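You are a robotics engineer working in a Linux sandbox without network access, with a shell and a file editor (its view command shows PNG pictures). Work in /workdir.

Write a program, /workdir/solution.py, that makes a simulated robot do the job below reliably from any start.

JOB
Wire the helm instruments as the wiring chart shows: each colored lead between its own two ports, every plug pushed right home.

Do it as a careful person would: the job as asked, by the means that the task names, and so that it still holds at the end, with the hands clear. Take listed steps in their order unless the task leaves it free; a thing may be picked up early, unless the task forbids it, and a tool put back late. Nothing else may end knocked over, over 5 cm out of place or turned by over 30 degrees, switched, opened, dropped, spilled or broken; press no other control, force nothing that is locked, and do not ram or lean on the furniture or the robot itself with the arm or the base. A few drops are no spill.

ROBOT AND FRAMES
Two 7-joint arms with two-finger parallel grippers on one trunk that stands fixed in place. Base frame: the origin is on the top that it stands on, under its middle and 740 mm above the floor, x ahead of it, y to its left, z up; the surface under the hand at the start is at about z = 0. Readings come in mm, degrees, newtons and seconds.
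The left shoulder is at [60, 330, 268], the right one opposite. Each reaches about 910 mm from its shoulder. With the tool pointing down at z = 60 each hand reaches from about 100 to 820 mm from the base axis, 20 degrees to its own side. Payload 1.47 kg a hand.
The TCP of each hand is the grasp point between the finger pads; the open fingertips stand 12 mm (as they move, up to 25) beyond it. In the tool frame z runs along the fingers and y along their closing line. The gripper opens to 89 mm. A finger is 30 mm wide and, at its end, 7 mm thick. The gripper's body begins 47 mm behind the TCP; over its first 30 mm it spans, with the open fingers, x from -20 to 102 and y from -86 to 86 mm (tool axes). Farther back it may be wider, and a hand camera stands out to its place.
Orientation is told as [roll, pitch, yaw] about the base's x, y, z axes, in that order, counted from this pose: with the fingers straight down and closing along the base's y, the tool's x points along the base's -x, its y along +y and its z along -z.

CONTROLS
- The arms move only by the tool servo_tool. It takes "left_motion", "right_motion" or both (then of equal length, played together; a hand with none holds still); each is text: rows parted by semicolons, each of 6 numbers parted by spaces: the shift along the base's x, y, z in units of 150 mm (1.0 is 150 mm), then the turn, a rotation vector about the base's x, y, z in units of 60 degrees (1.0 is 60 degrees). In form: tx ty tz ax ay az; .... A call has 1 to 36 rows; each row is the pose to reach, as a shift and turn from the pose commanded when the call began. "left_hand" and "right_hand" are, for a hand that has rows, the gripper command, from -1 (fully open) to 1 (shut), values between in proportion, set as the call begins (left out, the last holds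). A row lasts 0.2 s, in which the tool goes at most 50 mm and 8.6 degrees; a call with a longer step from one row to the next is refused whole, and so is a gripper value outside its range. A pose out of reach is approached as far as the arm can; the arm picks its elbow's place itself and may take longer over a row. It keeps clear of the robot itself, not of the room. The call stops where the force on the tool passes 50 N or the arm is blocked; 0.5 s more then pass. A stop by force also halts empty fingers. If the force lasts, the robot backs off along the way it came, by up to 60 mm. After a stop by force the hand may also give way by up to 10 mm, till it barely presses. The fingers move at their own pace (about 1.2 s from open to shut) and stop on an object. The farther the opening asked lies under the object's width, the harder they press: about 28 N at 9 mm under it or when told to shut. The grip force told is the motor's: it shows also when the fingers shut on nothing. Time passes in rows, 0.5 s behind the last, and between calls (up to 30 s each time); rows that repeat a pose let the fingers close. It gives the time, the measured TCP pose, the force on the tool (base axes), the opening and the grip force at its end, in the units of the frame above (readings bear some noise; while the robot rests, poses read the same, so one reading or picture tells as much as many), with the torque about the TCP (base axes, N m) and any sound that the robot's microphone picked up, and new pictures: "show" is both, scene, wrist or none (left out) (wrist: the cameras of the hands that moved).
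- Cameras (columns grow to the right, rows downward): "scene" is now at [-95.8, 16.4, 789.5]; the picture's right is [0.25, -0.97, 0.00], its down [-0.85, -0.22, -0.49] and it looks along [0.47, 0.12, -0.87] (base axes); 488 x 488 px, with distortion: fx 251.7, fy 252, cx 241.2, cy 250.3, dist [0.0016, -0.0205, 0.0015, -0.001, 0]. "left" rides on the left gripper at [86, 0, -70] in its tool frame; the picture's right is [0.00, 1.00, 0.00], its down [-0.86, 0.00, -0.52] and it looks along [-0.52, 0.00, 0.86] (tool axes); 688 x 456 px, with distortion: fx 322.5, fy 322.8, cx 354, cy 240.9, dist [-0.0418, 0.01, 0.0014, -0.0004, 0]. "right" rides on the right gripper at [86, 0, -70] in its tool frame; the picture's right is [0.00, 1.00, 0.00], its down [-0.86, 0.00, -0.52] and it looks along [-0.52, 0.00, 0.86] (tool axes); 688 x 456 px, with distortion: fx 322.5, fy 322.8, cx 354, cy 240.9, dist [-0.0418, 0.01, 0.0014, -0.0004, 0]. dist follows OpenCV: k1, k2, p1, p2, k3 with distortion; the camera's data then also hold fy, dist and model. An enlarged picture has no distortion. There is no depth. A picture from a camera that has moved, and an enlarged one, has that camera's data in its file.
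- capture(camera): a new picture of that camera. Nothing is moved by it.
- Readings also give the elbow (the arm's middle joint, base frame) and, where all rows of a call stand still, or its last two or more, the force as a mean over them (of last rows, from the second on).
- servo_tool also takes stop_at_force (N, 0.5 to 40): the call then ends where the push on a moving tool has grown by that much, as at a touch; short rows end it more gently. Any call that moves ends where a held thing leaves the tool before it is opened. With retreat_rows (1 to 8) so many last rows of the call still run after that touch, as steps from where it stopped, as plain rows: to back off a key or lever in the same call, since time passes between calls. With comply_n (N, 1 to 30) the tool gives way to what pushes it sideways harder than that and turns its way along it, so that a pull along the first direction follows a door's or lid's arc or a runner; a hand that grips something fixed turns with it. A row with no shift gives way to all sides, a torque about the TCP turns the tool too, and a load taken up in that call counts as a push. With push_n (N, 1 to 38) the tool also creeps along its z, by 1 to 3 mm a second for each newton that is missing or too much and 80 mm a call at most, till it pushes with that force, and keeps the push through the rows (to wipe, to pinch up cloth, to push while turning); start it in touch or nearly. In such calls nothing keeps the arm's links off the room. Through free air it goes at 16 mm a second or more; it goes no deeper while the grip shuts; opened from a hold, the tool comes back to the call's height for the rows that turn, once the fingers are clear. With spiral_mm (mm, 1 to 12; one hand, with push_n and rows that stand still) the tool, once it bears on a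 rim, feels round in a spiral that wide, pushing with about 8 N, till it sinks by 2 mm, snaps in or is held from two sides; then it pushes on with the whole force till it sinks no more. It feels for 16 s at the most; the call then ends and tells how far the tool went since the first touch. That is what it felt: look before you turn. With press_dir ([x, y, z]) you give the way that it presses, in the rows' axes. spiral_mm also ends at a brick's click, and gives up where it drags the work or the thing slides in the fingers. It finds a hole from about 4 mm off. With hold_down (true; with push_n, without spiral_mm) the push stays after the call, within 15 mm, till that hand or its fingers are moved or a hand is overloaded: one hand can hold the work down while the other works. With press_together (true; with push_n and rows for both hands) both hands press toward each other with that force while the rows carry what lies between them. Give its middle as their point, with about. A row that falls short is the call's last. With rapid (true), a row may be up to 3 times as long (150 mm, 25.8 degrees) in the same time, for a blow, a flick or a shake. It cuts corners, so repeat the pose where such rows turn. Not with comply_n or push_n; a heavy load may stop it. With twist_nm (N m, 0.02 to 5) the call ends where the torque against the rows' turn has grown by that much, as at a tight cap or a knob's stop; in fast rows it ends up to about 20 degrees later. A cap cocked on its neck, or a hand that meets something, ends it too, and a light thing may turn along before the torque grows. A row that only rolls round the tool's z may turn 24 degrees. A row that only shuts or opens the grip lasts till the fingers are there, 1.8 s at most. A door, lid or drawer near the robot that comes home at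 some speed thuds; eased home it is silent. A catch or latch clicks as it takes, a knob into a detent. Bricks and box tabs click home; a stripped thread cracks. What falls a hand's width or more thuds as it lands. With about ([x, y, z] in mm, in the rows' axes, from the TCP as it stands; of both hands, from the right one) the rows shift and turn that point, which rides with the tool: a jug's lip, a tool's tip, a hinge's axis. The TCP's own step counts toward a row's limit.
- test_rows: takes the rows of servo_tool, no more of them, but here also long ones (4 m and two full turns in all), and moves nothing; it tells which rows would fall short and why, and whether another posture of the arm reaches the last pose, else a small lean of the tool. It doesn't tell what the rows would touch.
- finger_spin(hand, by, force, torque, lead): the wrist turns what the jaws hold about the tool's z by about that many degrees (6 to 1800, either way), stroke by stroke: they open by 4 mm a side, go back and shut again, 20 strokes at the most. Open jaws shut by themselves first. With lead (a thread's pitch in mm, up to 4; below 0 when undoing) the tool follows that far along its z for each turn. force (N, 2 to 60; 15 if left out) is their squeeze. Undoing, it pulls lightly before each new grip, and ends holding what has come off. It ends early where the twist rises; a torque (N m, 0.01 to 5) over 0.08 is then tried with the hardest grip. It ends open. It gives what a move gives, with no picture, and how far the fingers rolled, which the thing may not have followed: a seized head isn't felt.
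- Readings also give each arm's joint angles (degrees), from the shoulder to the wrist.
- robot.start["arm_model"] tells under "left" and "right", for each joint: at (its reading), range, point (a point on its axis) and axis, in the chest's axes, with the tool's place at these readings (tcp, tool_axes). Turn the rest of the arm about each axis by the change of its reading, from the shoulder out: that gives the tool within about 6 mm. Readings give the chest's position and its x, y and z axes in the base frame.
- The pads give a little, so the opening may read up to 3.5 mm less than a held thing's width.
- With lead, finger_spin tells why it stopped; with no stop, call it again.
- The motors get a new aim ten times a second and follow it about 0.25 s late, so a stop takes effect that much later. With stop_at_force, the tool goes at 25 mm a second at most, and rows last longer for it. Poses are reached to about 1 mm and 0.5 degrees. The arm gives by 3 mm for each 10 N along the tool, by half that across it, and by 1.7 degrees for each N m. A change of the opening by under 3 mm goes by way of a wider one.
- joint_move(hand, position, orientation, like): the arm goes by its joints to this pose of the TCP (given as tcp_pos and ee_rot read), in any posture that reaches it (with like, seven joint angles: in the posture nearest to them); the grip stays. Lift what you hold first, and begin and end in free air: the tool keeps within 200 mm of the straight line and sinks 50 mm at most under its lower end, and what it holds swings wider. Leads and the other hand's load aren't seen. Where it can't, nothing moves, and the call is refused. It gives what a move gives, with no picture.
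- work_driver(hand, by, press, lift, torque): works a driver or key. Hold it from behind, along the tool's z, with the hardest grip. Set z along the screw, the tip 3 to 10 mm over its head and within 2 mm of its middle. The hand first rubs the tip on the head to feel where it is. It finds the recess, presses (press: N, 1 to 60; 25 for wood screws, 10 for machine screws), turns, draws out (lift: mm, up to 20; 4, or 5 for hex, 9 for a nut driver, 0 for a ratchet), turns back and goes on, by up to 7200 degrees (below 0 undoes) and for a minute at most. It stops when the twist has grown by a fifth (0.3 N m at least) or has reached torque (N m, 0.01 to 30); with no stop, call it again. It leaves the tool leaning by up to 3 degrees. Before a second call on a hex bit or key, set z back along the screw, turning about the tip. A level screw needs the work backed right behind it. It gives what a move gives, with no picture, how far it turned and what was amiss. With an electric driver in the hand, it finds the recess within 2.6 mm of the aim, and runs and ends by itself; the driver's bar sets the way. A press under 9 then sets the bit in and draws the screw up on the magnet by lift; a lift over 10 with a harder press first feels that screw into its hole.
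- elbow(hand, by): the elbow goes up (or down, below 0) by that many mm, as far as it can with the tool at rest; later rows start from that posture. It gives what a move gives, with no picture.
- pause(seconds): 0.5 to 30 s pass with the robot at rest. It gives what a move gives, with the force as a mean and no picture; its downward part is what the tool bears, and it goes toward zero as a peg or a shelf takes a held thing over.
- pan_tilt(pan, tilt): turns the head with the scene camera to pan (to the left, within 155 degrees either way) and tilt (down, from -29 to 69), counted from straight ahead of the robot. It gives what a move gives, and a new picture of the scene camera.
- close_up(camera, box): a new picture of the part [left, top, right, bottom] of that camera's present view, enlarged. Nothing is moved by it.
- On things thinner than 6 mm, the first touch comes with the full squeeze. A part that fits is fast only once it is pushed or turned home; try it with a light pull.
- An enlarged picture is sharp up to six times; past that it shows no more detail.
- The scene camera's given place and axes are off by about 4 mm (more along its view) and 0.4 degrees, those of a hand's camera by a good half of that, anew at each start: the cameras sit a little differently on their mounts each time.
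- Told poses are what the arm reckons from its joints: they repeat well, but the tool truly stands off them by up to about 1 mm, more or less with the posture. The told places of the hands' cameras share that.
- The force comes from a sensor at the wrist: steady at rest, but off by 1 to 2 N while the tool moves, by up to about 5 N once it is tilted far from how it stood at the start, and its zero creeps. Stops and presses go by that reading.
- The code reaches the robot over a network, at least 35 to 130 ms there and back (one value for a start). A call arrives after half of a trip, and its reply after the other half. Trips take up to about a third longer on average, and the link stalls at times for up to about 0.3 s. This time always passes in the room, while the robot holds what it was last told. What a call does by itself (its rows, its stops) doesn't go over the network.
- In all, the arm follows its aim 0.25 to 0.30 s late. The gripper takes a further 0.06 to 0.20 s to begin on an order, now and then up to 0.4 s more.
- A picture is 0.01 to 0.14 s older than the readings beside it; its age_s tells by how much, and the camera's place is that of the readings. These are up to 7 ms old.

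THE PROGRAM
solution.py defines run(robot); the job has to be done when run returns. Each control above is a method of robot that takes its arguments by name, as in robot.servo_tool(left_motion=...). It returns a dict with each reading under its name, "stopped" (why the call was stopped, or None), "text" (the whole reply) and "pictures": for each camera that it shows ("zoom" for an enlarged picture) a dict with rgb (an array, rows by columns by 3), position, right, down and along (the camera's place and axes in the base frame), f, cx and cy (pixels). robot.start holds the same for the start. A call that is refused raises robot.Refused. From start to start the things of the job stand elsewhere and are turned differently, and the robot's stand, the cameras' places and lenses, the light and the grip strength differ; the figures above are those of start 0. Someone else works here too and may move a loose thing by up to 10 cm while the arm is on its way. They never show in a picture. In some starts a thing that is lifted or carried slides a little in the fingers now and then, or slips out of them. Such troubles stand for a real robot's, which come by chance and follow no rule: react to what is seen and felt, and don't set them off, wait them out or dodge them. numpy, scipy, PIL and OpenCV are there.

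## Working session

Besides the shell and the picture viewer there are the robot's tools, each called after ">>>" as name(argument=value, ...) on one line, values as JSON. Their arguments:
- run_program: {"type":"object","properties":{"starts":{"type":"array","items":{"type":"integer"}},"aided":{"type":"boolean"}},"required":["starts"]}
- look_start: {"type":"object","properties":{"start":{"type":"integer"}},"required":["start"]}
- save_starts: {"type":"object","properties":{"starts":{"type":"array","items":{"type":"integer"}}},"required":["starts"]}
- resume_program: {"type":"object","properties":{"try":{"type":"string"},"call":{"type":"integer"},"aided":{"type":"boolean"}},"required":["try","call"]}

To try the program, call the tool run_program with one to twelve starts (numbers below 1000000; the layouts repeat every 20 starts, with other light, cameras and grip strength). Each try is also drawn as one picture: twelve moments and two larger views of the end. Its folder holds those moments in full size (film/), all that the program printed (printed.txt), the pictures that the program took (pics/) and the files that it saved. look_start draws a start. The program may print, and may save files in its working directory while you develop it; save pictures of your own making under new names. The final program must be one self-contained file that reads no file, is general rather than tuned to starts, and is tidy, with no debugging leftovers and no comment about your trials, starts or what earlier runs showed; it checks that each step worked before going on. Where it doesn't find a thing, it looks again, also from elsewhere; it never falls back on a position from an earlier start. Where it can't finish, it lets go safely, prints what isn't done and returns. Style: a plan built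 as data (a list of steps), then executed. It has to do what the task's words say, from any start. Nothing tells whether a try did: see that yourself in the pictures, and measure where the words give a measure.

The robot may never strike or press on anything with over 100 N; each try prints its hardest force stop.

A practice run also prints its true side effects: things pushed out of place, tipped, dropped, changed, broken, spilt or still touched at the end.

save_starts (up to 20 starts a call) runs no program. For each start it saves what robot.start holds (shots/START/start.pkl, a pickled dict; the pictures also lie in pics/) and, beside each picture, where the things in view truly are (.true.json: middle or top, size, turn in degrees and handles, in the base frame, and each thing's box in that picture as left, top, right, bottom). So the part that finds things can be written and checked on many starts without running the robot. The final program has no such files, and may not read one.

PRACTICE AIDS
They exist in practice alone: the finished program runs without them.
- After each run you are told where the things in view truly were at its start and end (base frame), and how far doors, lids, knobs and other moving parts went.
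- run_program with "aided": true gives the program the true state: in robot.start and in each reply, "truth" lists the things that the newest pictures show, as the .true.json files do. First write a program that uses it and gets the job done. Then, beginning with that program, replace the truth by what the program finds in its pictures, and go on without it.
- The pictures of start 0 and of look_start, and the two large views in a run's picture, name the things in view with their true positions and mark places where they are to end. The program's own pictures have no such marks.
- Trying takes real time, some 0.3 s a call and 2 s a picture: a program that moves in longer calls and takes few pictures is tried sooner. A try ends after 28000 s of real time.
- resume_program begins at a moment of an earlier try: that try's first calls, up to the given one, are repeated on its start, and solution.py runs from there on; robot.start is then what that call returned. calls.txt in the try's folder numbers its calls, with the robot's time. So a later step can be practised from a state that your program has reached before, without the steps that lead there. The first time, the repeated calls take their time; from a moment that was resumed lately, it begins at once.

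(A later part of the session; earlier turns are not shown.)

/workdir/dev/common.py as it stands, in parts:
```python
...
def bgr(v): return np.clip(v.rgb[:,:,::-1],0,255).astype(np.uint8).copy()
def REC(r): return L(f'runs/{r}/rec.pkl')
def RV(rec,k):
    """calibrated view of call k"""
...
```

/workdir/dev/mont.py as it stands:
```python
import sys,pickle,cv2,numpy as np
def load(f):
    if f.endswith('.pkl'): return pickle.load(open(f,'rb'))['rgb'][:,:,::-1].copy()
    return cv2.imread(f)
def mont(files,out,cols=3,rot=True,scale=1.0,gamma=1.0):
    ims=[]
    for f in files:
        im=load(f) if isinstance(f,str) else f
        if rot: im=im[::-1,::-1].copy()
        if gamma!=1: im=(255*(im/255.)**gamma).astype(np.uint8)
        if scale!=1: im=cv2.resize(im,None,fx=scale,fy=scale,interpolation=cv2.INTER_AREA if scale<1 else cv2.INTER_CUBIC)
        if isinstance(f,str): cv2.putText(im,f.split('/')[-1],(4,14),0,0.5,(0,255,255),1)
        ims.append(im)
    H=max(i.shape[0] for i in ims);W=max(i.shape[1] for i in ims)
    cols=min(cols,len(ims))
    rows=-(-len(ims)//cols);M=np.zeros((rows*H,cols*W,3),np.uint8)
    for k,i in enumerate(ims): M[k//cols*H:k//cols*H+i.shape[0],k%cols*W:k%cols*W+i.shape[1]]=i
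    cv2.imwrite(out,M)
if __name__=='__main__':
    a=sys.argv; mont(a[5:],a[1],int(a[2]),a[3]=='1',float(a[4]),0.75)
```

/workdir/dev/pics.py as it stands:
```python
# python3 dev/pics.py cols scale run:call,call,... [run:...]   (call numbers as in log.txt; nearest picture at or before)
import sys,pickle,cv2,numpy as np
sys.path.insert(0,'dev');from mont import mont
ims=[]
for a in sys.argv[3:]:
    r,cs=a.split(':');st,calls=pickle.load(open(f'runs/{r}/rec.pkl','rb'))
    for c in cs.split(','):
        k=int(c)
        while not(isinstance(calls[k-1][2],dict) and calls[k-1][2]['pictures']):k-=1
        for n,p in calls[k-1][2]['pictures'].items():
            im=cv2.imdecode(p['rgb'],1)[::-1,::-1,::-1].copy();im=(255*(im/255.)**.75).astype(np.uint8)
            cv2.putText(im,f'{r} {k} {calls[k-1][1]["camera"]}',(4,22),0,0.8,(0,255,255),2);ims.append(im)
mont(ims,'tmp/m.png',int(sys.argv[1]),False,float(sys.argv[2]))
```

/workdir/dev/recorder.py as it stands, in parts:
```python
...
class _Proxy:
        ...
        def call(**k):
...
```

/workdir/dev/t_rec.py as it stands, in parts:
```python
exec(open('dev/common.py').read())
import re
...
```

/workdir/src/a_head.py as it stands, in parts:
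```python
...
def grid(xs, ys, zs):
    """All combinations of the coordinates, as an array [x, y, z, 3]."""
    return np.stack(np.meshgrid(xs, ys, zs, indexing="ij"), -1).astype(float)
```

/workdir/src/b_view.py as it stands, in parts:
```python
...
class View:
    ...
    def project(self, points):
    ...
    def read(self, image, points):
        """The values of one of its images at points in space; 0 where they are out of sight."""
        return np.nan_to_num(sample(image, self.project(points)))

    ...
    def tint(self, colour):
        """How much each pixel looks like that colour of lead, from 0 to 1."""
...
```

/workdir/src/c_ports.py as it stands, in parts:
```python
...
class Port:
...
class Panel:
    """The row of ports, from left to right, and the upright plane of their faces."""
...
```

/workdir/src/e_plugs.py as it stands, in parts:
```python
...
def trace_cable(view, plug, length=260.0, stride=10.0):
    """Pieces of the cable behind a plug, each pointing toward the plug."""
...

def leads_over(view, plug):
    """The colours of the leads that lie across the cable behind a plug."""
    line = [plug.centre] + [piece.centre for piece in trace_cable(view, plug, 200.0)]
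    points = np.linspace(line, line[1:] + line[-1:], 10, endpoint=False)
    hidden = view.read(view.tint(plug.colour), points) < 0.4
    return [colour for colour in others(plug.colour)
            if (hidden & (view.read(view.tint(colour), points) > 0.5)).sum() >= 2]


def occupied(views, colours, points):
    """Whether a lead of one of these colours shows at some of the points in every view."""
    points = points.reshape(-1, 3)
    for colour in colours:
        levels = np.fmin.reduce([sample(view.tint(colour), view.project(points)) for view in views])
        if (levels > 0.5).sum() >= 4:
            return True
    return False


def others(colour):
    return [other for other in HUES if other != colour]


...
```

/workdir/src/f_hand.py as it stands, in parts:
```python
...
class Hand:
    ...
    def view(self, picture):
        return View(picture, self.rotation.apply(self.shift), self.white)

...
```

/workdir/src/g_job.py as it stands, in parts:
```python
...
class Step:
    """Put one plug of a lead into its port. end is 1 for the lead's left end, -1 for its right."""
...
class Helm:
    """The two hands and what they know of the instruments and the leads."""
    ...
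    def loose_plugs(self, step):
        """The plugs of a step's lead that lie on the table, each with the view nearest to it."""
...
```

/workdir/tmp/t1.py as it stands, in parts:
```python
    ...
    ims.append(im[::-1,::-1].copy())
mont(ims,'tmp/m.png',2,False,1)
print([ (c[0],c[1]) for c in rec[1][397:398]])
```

```bash
cd /workdir && grep -E "survey|plug_in|set_aside|drag|stopped|heard" runs/013_start16/log.txt | cut -c1-200 | head -32
```

```text
 19    19   survey 2 views 0:b(336,79/16)=4.5 2:b(378,-33/22)=6.1 1:g(375,384/8)=4.6 4:g(390,259/8)=3.0 5:r(350,-199/37)=3.0 8:r(421,-301/31)=4.4 6:y(356,12/7)=4.4 9:y(332,-131/-0)=3.0
 19    19 set_aside  <yellow6> {'green'}
 35    44   survey 2 views 0:b(336,80/16)=3.0 2:b(380,-33/22)=4.9 1:g(377,383/15)=3.1 4:g(394,260/8)=1.5 5:r(349,-200/37)=3.0 8:r(422,-301/31)=4.4 6:y(307,10/7)=4.4 9:y(332,-131/-7)=3.0
 35    44 set_aside  <blue0> {'green'}
 51    67   survey 2 views 0:b(250,84/30)=4.5 2:b(379,-32/23)=6.1 1:g(378,383/15)=1.6 4:g(394,260/9)=0.0 5:r(349,-200/37)=4.6 8:r(421,-301/37)=6.4 6:y(308,11/1)=4.4 9:y(332,-129/-7)=3.0
 51    67 plug_in  <green4>
 73   100   survey 2 views 0:b(266,79/31)=3.5 2:b(379,-33/23)=5.0 1:g(330,271/52)=-12.0 5:r(350,-200/37)=4.6 8:r(421,-301/37)=6.4 6:y(307,11/7)=6.4 9:y(332,-131/-8)=4.6
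 73   100 plug_in  <green1>
 93   127   survey 2 views 0:b(271,84/31)=1.5 2:b(379,-33/23)=3.1 5:r(350,-200/37)=4.6 8:r(422,-301/37)=6.4 6:y(308,11/0)=4.4 9:y(332,-130/-7)=3.0
 93   127 plug_in  <blue0>
117   161   survey 2 views 2:b(292,44/-74)=-12.0 5:r(349,-200/37)=1.5 8:r(421,-301/31)=2.9 6:y(284,138/46)=6.4 9:y(333,-131/-14)=4.6
117   161 plug_in  <blue2>
139   198   survey 2 views 5:r(350,-200/37)=3.1 8:r(422,-301/37)=4.9 6:y(412,162/31)=6.4 9:y(334,-128/-45)=4.6
139   198 set_aside  <yellow9> {'red', 'green', 'blue'}
155   219   survey 2 views 5:r(349,-200/37)=1.6 8:r(421,-301/37)=3.4 6:y(410,163/23)=6.4 9:y(225,-130/-75)=4.6
155   219 plug_in  <red5>
177   251   survey 2 views 8:r(418,-294/-38)=-10.0 6:y(409,164/16)=4.9 9:y(225,-129/-75)=3.1
177   251 plug_in  <red8>
206   288   survey 2 views 6:y(409,164/15)=3.4 9:y(225,-130/-75)=1.6
206   288 plug_in  <yellow9>
228   318   survey 2 views 6:y(389,114/89)=-10.0
228   318 plug_in  <yellow6>
232   325 TROUBLE plug_in  <yellow6> the plug was no longer where it had been seen
237   332   survey 2 views 6:y(389,115/89)=-8.0
237   332 plug_in  <yellow6>
241   338 TROUBLE plug_in  <yellow6> the plug was no longer where it had been seen
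246   345   survey 2 views 6:y(389,115/89)=-6.0
246   345 plug_in  <yellow6>
250   352 TROUBLE plug_in  <yellow6> the plug was no longer where it had been seen
255   360   survey 2 views 6:y(389,115/89)=-4.0
255   360 plug_in  <yellow6>
259   367 TROUBLE plug_in  <yellow6> the plug was no longer where it had been seen
```

```bash
cd /workdir && cat > dev/top.py <<'E'
# python3 dev/top.py cols scale run:call,call... : top-down mosaics of the surveys that end at these calls ('all' = every survey)
exec(open('dev/common.py').read())
ims=[]
for a in sys.argv[3:]:
    r,cs=a.split(':');rec=REC(r)
    S=[int(l.split()[0]) for l in open(f'runs/{r}/log.txt') if ' survey ' in l]
    for c in (S if cs=='all' else S[:int(cs[1:])] if cs[0]=='n' else map(int,cs.split(','))):
        ks=[k for k in range(c,0,-1) if rec[1][k-1][0]=='capture'];k=next(k for k in ks if k-1 in ks)
        P=grid(np.arange(540,60,-1.),np.arange(560,-560,-1.),[8])[:,:,0];out=[]
        for j in (k-1,k):
            v=RV(rec,j);px=v.project(P).astype(np.float32);out.append(cv2.remap(bgr(v),px[...,0],px[...,1],1))
        im=np.where((P[...,1]>0)[...,None],out[0],out[1]);im=(255*(im/255.)**.75).astype(np.uint8).copy()
        cv2.putText(im,f'{r} {k}',(4,30),0,1.1,(0,255,255),2);ims.append(im)
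mont(ims,'tmp/m.png',int(sys.argv[1]),False,float(sys.argv[2]))
E
python3 dev/top.py 3 0.5 013_start16:19,93,117,139,206,228 013_start11:n9
```

```text
(no output)
```

View /workdir/tmp/m.png

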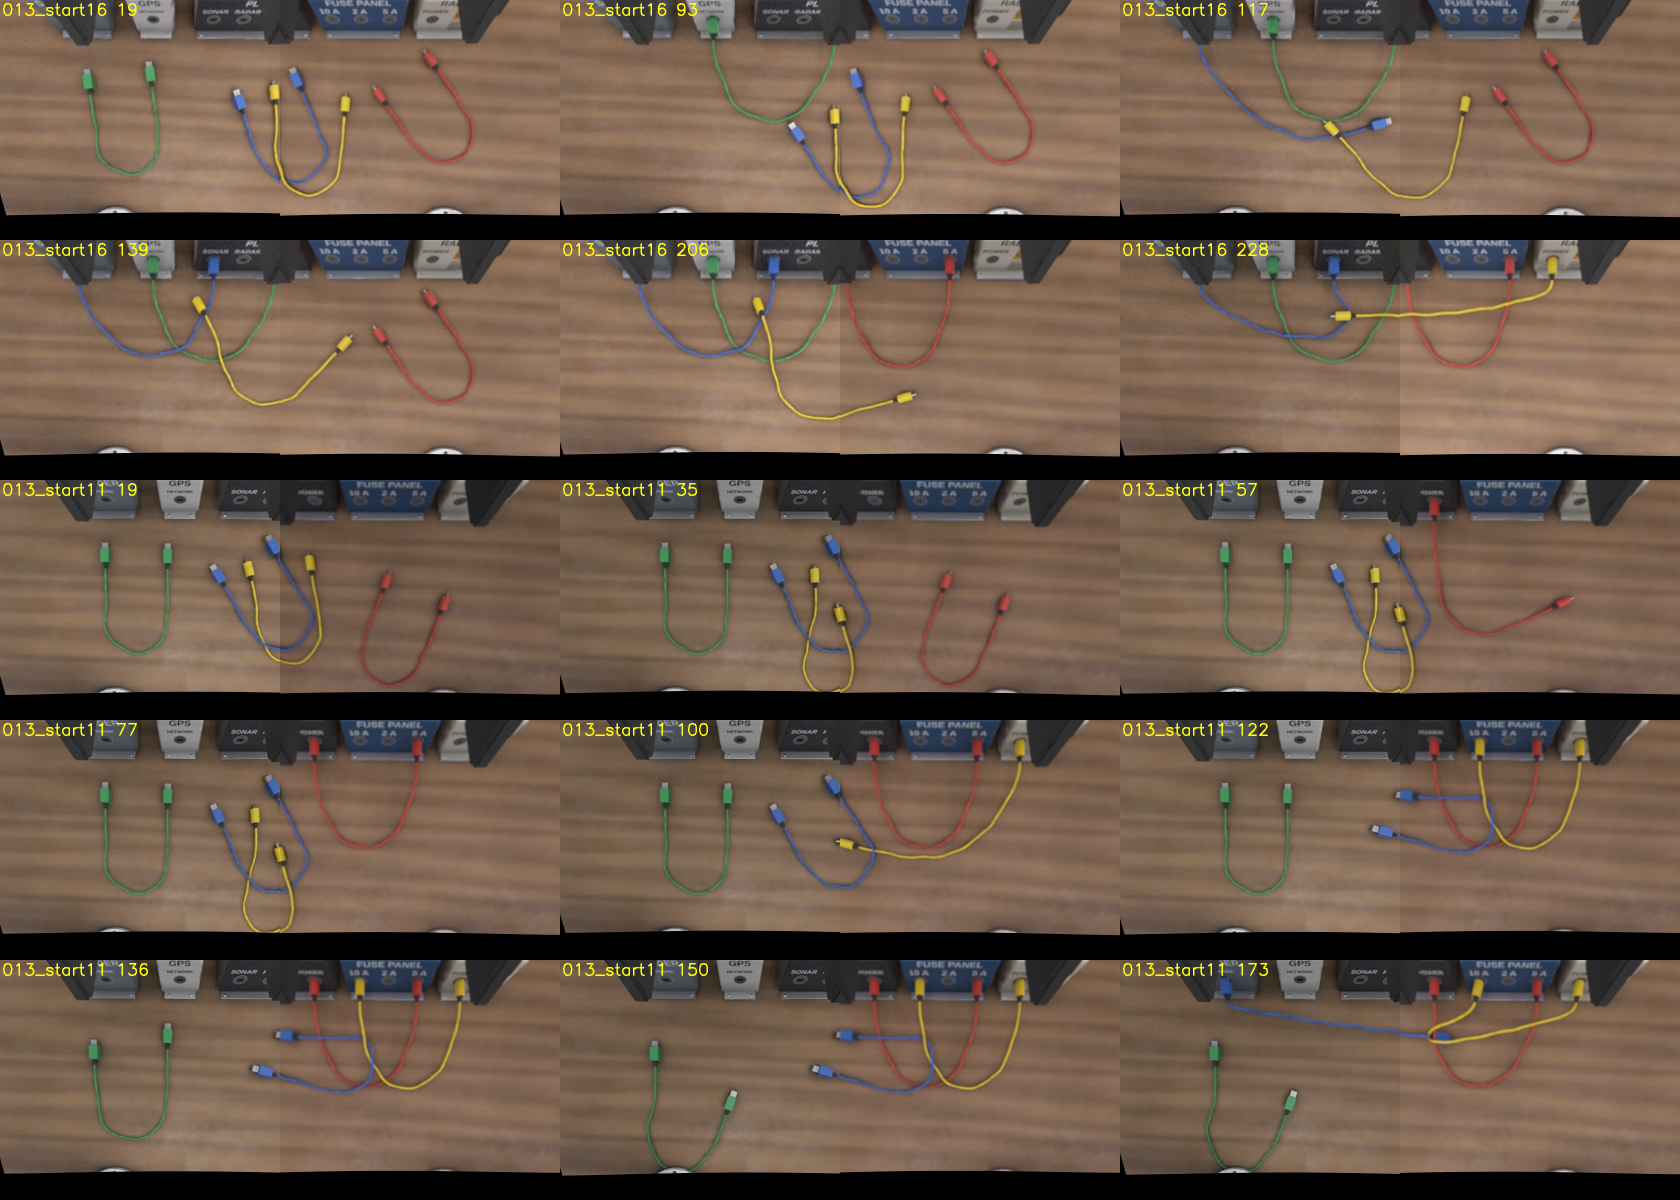

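```bash
cd /workdir && python3 dev/top.py 4 0.4 013_start17:all; awk '$1>=222' runs/013_start17/log.txt | grep -vE "stand_out|find_plugs" | cut -c1-110 | head -60
```

```text
225   306   survey 2 views 5:r(347,-305/-67)=2.7 8:r(250,-295/-38)=2.7
225   306 plug_in  <red8>
226   306   choose_hand (right -38.31)
233   319   pick [  7.7   0.  -19.2   0. ] gaps [88.7, 16.0]
237   324   fit_held ([  7.5   0.  -19.    1.4] 0.75) exp [  7.7   0.  -19.2   0. ] true [  6.7  -0.4 -19.4] t
237   324   refind_port ([ 481.8 -366.8   42.1] 0.85) from [ 481.3 -366.7   42. ]
239   328   push True {'comply_n': 2.0} [ 459.7 -366.4   61.4] F [-21.7, -0.1, 3.6] gap 15.6
247   336   survey 2 views 5:r(368,-283/0)=-10.0
247   336 plug_in  <red5>
248   336   choose_hand (right 0.12)
254   342   look_round crowded
254   342   pick None gaps [88.7, 88.7]
254   342 drag  <red5> {'green', 'yellow', 'blue'}
257   345   choose_hand (right -37.88)
264   356   stopped: stopped in row 3 (right hand): the force on the tool changed by as much as was asked; the
269   362   survey 2 views 5:r(367,-281/16)=-10.0
269   362 plug_in  <red5>
270   362   choose_hand (right 15.61)
276   368   look_round crowded
276   368   pick None gaps [88.7, 88.7]
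276   368 drag  <red5> {'green', 'yellow', 'blue'}
279   371   choose_hand (right -38.39)
286   382   stopped: stopped in row 2 (right hand): the force on the tool changed by as much as was asked; the
291   387   survey 2 views 5:r(365,-282/16)=-10.0
291   387 plug_in  <red5>
292   387   choose_hand (right 15.51)
298   393   look_round crowded
298   393   pick None gaps [88.7, 88.7]
298   393 drag  <red5> {'green', 'yellow', 'blue'}
301   396   choose_hand (right -48.49)
308   409   stopped: stopped in row 6 (right hand): the force on the tool changed by as much as was asked; the
313   415   survey 2 views 5:r(333,-295/38)=-10.0
313   415 plug_in  <red5>
314   415   choose_hand (right 38.21)
320   421   look_round crowded
320   421   pick None gaps [88.7, 88.4]
320   421 drag  <red5> {'green', 'yellow', 'blue'}
323   424   choose_hand (right -77.79)
335   448   survey 2 views 5:r(320,-354/90)=-10.0
335   448 plug_in  <red5>
336   448   test: right hand would fall short: row 1, 2, 3 (row 1: joint 2, 7 at its end (1 is at the shoulder
337   448   test: right hand would fall short: row 1, 2, 3 (row 1: joint 2, 7 at its end (1 is at the shoulder
339   452   test: left hand would fall short: row 1, 2 (row 1: the arm is stretched; short by 22.0 mm and 3.0 
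340   452   test: left hand would fall short: row 1, 2 (row 1: the arm is stretched; short by 21.0 mm and 3.0 
341   456   choose_hand (None None)
341   456 set_aside  <red5> {'green', 'yellow', 'blue'}
342   456   test: right hand would fall short: row 1, 2, 3 (row 1: joint 2, 7 at its end (1 is at the shoulder
343   456   test: right hand would fall short: row 1, 2, 3 (row 1: joint 2, 7 at its end (1 is at the shoulder
344   456   choose_hand (right -89.65)
353   470   pick [ -7.8   0.  -19.2   0. ] gaps [88.7, 15.6]
362   486   survey 2 views 5:r(201,-398/107)=-12.0
362   486 plug_in  <red5>
363   486   test: right hand would fall short: row 1, 2, 3 (row 1: joint 2, 7 at its end (1 is at the shoulder
364   486   test: right hand would fall short: row 1, 2, 3 (row 1: joint 2, 7 at its end (1 is at the shoulder
366   491   test: left hand would fall short: row 1, 2, 3 (row 1: the arm is stretched; short by 32.0 mm and 5
367   491   test: left hand would fall short: row 1, 2, 3 (row 1: the arm is stretched; short by 33.0 mm and 5
368   495   choose_hand (None None)
368   495 set_aside  <red5> {'green', 'yellow', 'blue'}
369   495   test: right hand would fall short: row 1, 2, 3 (row 1: joint 2, 7 at its end (1 is at the shoulder
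370   495   test: right hand would fall short: row 1, 2, 3 (row 1: joint 2, 7 at its end (1 is at the shoulder
```

View /workdir/tmp/m.png

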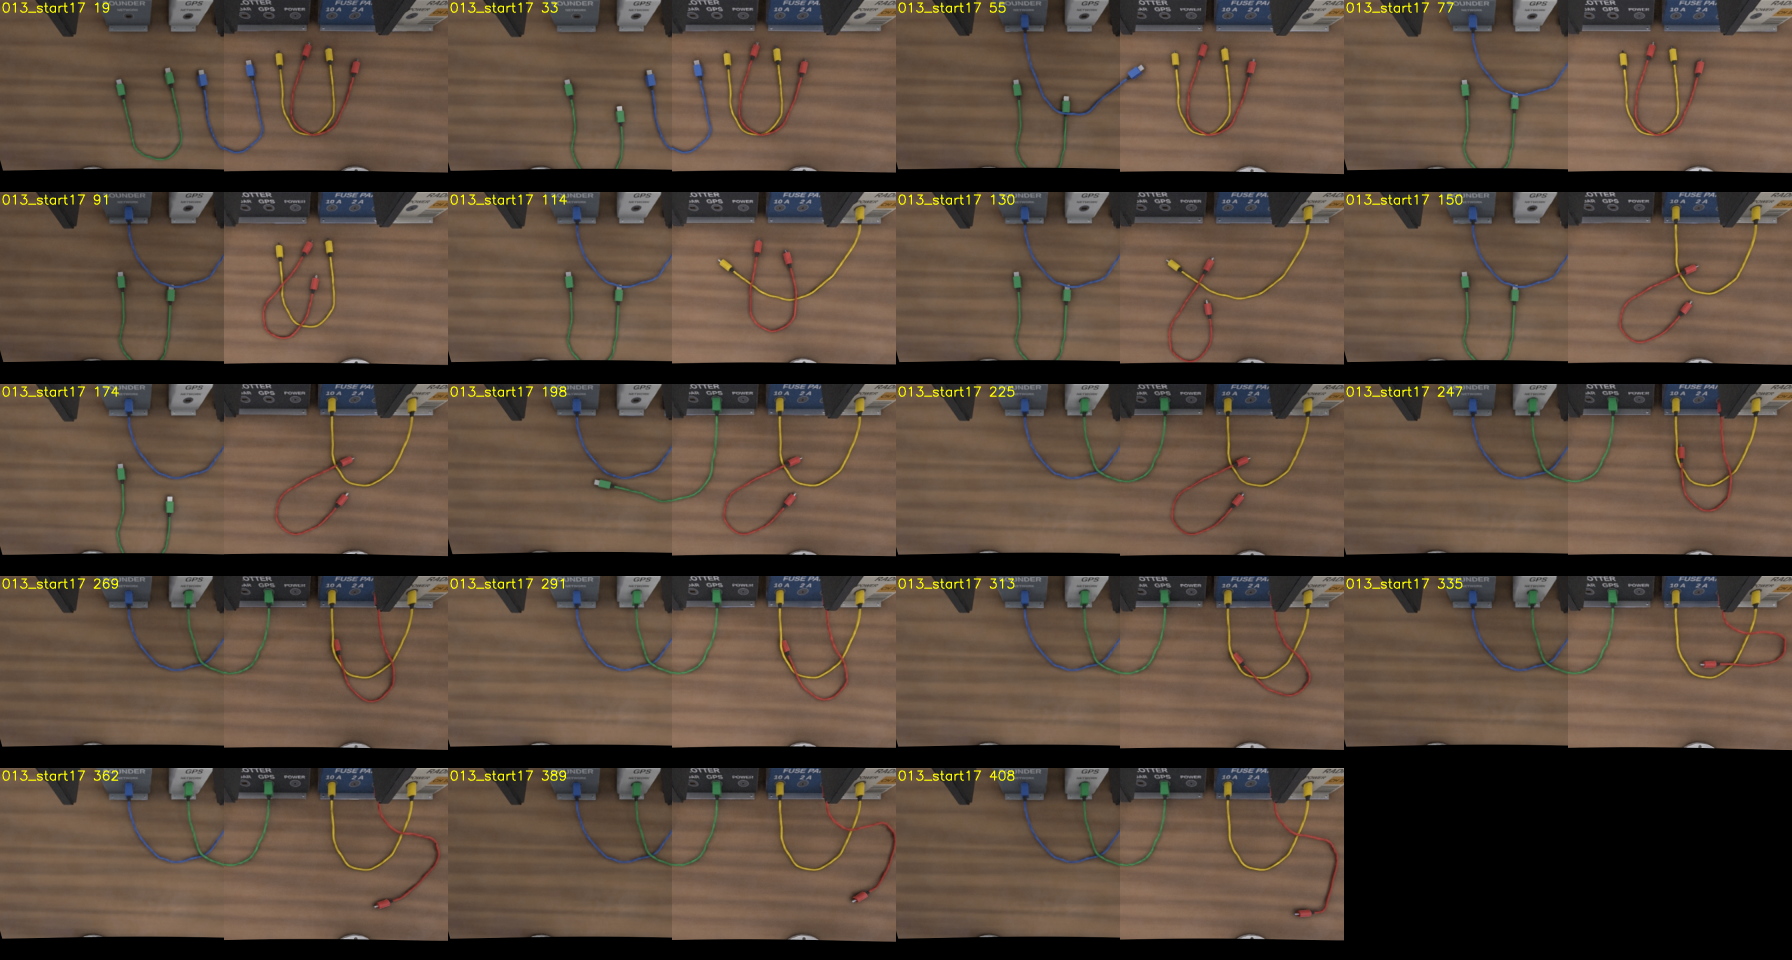

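```bash
cd /workdir && awk '$1>=182 && $1<=206' runs/013_start19/log.txt | cut -c1-170; echo; awk '$1>=83 && $1<=91 || $1>=132 && $1<=150' runs/013_start12/log.txt | cut -c1-170; echo; awk '$1>=184 && $1<=204' runs/013_start16/log.txt | cut -c1-170; grep -h "stand_out green" runs/013_start14/log.txt; python3 - <<'E'
import pickle
for r,a,b in (('013_start11',157,166),('013_start16',212,221)):
    c=pickle.load(open(f'/workdir/runs/{r}/rec.pkl','rb'))[1]
    print(r,[ (k+1,c[k][2][h+'_contact_force']) for k in range(a,b) if c[k][0]=='servo_tool' for h in ('left','right') if h+'_motion' in c[k][1]])
E
python3 dev/pics.py 4 0.5 013_start19:190,195,201 013_start12:90 013_start16:232 013_start11:183 013_start17:250,254
```

```text
183   260   find_plugs (g(264,287/21))
186   266   pick [  7.7   0.  -20.2   0. ] gaps [17.2, 88.8]
190   274   fit_held ([  7.1   0.2 -21.5  -1. ] 0.47) exp [  7.7   0.  -20.2   0. ] true [  7.4   0.6 -23.2] tilt 116 [17.0, 16.0, 52.0]
190   274   refind_port ([480.4 -20.   42. ] 1.00) from [479.2 -18.2  42. ]
192   278   push False {'comply_n': 2.0} [448.4 -21.2  60.9] F [-22.2, 2.3, 1.6] gap 16.8
195   280   fit_held ([  6.9   0.3 -21.7  -1.1] 0.45) exp [  7.1   0.2 -21.5  -1. ] true [  6.5  -0.2 -22.7] tilt 118 [17.0, 16.0, 52.0]
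195   280   refind_port ([479.9 -19.9  41.9] 1.00) from [480.4 -20.   42. ]
197   290   stopped: stopped in row 9 (left hand): it sank and bears again, or is held from two sides; the commanded pose is now th
197   290   push False {'spiral_mm': 4.0} [454.9 -19.9  56.8] F [0.3, 0.0, -0.7] gap 16.8
200   293   fit_held ([  6.9  -0.6 -21.7  -1.1] 0.44) exp [  6.9   0.3 -21.7  -1.1] true [  6.2   0.5 -23.4] tilt 117 [17.0, 16.0, 52.0]
200   293   refind_port ([480.2 -19.9  42. ] 1.00) from [479.9 -19.9  41.9]
203   303   stopped: stopped in row 9 (left hand): it sank and bears again, or is held from two sides; the commanded pose is now th
203   303   push False {'spiral_mm': 6.0} [454.5 -20.   56.2] F [-1.6, 1.4, 1.7] gap 16.8
204   304 TROUBLE plug_in  <green4> the plug did not go into its port
206   310   stopped: stopped in row 1 (left hand): the force on the tool changed by as much as was asked; the commanded pose now li

 86   112   pick [  7.4   0.  -20.7   0. ] gaps [88.8, 15.9]
 90   118   fit_held ([  7.5   0.1 -20.7  -0.1] 0.32) exp [  7.4   0.  -20.7   0. ] true [  6.6   0.3 -23.5] tilt 108 [16.0, 16.0, 48.0]
 90   118 TROUBLE plug_in  <yellow9> the plug does not sit right in the fingers
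133   183   push True {'comply_n': 2.0} [ 459.7 -344.5   60.6] F [-19.3, -1.2, 2.5] gap 15.9
138   188   stand_out yellow 0.81 port [ 481.1 -344.6   42.1] true [465.0, -345.0, 41.0]
142   195   push False {'comply_n': 2.0} [ 460.8 -344.7   63.4] F [-21.1, -0.6, 2.9] gap 15.9
147   200   stand_out yellow 0.07 port [ 481.1 -344.6   42.1] true [465.0, -345.0, 42.0]
150   203   survey 2 views 0:b(371,195/-6)=5.0 2:b(369,69/-0)=5.1 1:g(329,351/38)=6.0 4:g(404,250/37)=4.5
150   203 set_aside  <blue2> {'green', 'red', 'yellow'}

187   264   fit_held ([  8.6  -0.3 -19.7   0.9] 0.91) exp [  8.3   0.  -20.4   0. ] true [  6.7  -0.4 -20. ] tilt 90 [16.0, 16.0, 48.0]
187   264   refind_port ([ 481.7 -217.3   42.1] 1.00) from [ 482.  -217.1   42. ]
189   268   push True {'comply_n': 2.0} [ 459.3 -217.1   60.6] F [-21.9, -1.4, 5.6] gap 16.0
194   274   stand_out red 0.75 port [ 481.7 -217.3   42.1] true [465.0, -217.0, 41.0]
198   281   push False {'comply_n': 2.0} [ 460.8 -216.8   63.5] F [-18.4, 1.9, -0.9] gap 16.0
203   286   stand_out red -0.05 port [ 481.7 -217.3   42.1] true [465.0, -217.0, 42.0]
224   314   stand_out green -0.25 port [482.2 -19.9  42.1] true [467.0, -20.0, 42.0]
245   342   stand_out green -0.00 port [481.3 200.5  42.2] true [466.0, 200.0, 43.0]
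297   414   stand_out green 0.03 port [481.3 200.5  42.2] true [466.0, 200.0, 43.0]
300   418   stand_out green -0.22 port [482.2 -19.9  42.1] true [467.0, -20.0, 42.0]
013_start11 [(158, [-0.1, -0.4, -0.2]), (159, [2.2, -8.2, -0.8]), (160, [0.0, -2.3, -0.4]), (162, [-0.1, -1.5, -0.5]), (163, [-0.2, -2.4, -0.2]), (164, [-20.5, -1.2, 1.9]), (165, [0.0, 0.1, 0.1]), (166, [0.2, -0.2, -0.1])]
013_start16 [(213, [0.3, 0.6, 0.5]), (214, [0.1, 0.2, 0.3]), (215, [0.5, 1.0, -0.1]), (216, [0.4, 1.2, -0.1]), (218, [0.0, 1.2, 0.0]), (219, [-18.6, 0.8, 0.9]), (220, [0.3, 0.7, 0.4]), (221, [0.4, 0.5, 0.2])]
```

View /workdir/tmp/m.png

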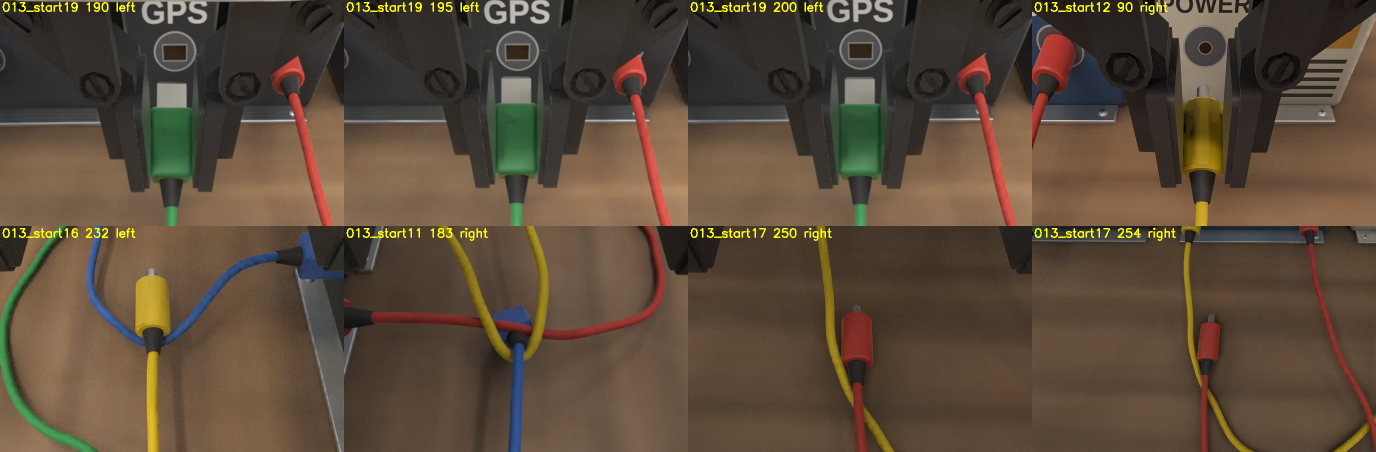

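```bash
cd /workdir && cat > dev/t_over.py <<'E'
exec(open('dev/common.py').read())
K=dict(blue='box',green='box',red='barrel',yellow='barrel')
for d in sorted(sum([glob.glob(f'runs/{a}*') for a in sys.argv[1:]],[]),key=lambda d:int(d.split('start')[1])%20):
    rec=REC(d[5:]);c=[int(l.split()[0]) for l in open(d+'/log.txt') if ' survey ' in l][0]
    ks=[k for k in range(c,0,-1) if rec[1][k-1][0]=='capture'];k=next(k for k in ks if k-1 in ks)
    h=Helm.__new__(Helm);h.views=[RV(rec,k-1),RV(rec,k)];h.plan=[]
    h.panel=Panel([Port(np.array([480,y,42.]),'',1) for y in (0,100,200)]);o=[]
    Z_={t['name'][0]:t['centre'][2] for v in h.views for t in v.truth or [] if 'lead' in t['name']}
    for c in K:
        for p,v in h.loose_plugs(Step(c,0,Port(0,K[c],0),1)):
            line=[p.centre]+[q.centre for q in trace_cable(v,p,200.)]
            pts=np.linspace(line,line[1:]+line[-1:],10,endpoint=False)
            own=v.read(v.tint(c),pts)
            if len(line)<21:o.append(f'{c[0]}len{len(line)}')
            for e in others(c):
                t=v.read(v.tint(e),pts);m=(t-own).max()
                if m>-.3 and t.max()>.1:o.append(f'{e[0]}/{c[0]} {m:.1f} n{((own<.4)&(t>.5)).sum()};')
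    print(d[9:],'top:',[c for c in Z_ if Z_[c]>3],*o)
E
python3 dev/t_over.py 012 013
```

```text
start0 top: [] rlen17 rlen18
start1 top: ['y'] y/r 1.0 n4;
start2 top: ['b'] b/g 1.0 n6;
start3 top: ['y'] y/b 1.0 n3;
start4 top: ['y'] blen6
start5 top: []
start6 top: ['g'] g/b 1.0 n2;
start7 top: []
start8 top: ['b', 'y'] y/b 1.0 n5; b/g 1.0 n5; b/y 1.0 n5;
start9 top: ['y'] blen8 blen12
start10 top: ['r'] r/y 0.9 n3;
start11 top: ['b'] ylen13
start12 top: ['g'] g/b 1.0 n4; b/g 1.0 n8;
start13 top: []
start14 top: ['g'] g/b 1.0 n4;
start15 top: ['y'] blen17
start16 top: ['y'] y/b 1.0 n5;
start17 top: ['r'] ylen20 ylen20
start18 top: ['r', 'y'] rlen6 r/y 0.8 n2;
start19 top: ['b', 'y'] b/g 1.0 n20;
```

```bash
cd /workdir && python3 - <<'E'
s=open('src/e_plugs.py').read()
a=s.index('def leads_over');b=s.index('def occupied')
s=s[:a]+'''def leads_over(view, colour):
    """The colours of the leads that lie across this one, and so cut its picture into pieces."""
    cable = view.tint(colour) > 0.25
    cable &= ~ndimage.maximum_filter(ndimage.minimum_filter(cable, 9), 17)
    labels, count = ndimage.label(cable, np.ones((3, 3)))
    cable &= np.bincount(labels.ravel())[labels] > 40
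    over = set()
    for other in others(colour):
        touching = cable & ndimage.maximum_filter(view.tint(other) > 0.6, 9)
        if (ndimage.maximum_filter(np.where(touching, labels, 0), 71)
                > ndimage.minimum_filter(np.where(touching, labels, count), 71)).any():
            over.add(other)
    return over


'''+s[b:]
open('src/e_plugs.py','w').write(s)
s=open('dev/t_over.py').read()
a=s.index("        for p,v in h.loose");b=s.index("    print(d[9:]")
s=s[:a]+'''        vs=[v for p,v in h.loose_plugs(Step(c,0,Port(0,K[c],0),1))]
        for v in h.views:
            o+=[f'{e[0]}/{c[0]}'+('' if v in vs else '?') for e in leads_over(v,c)]
'''+s[b:]
open('dev/t_over.py','w').write(s)
E
python3 dev/t_over.py 012 013; python3 dev/top.py 4 0.42 012_start{1,2,4,6,9}:n1 013_start{3,8,10,11,12,14,15,16,17,18,19}:n1
```

```text
start0 top: []
start1 top: ['y'] y/r? y/r
start2 top: ['b'] b/g b/g?
start3 top: ['y'] y/b y/b?
start4 top: ['y'] y/b y/b?
start5 top: []
start6 top: ['g']
start7 top: []
start8 top: ['b', 'y'] y/b y/b? b/g b/g? b/y? b/y
start9 top: ['y'] y/b y/b?
start10 top: ['r'] r/y? r/y
start11 top: ['b'] b/y b/y
start12 top: ['g'] g/b b/g b/g?
start13 top: []
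start14 top: ['g'] g/b g/b?
start15 top: ['y'] y/b y/b?
start16 top: ['y'] y/b y/b
start17 top: ['r'] r/y
start18 top: ['r', 'y'] y/r? y/r r/y? r/y
start19 top: ['b', 'y'] y/b? b/g
```

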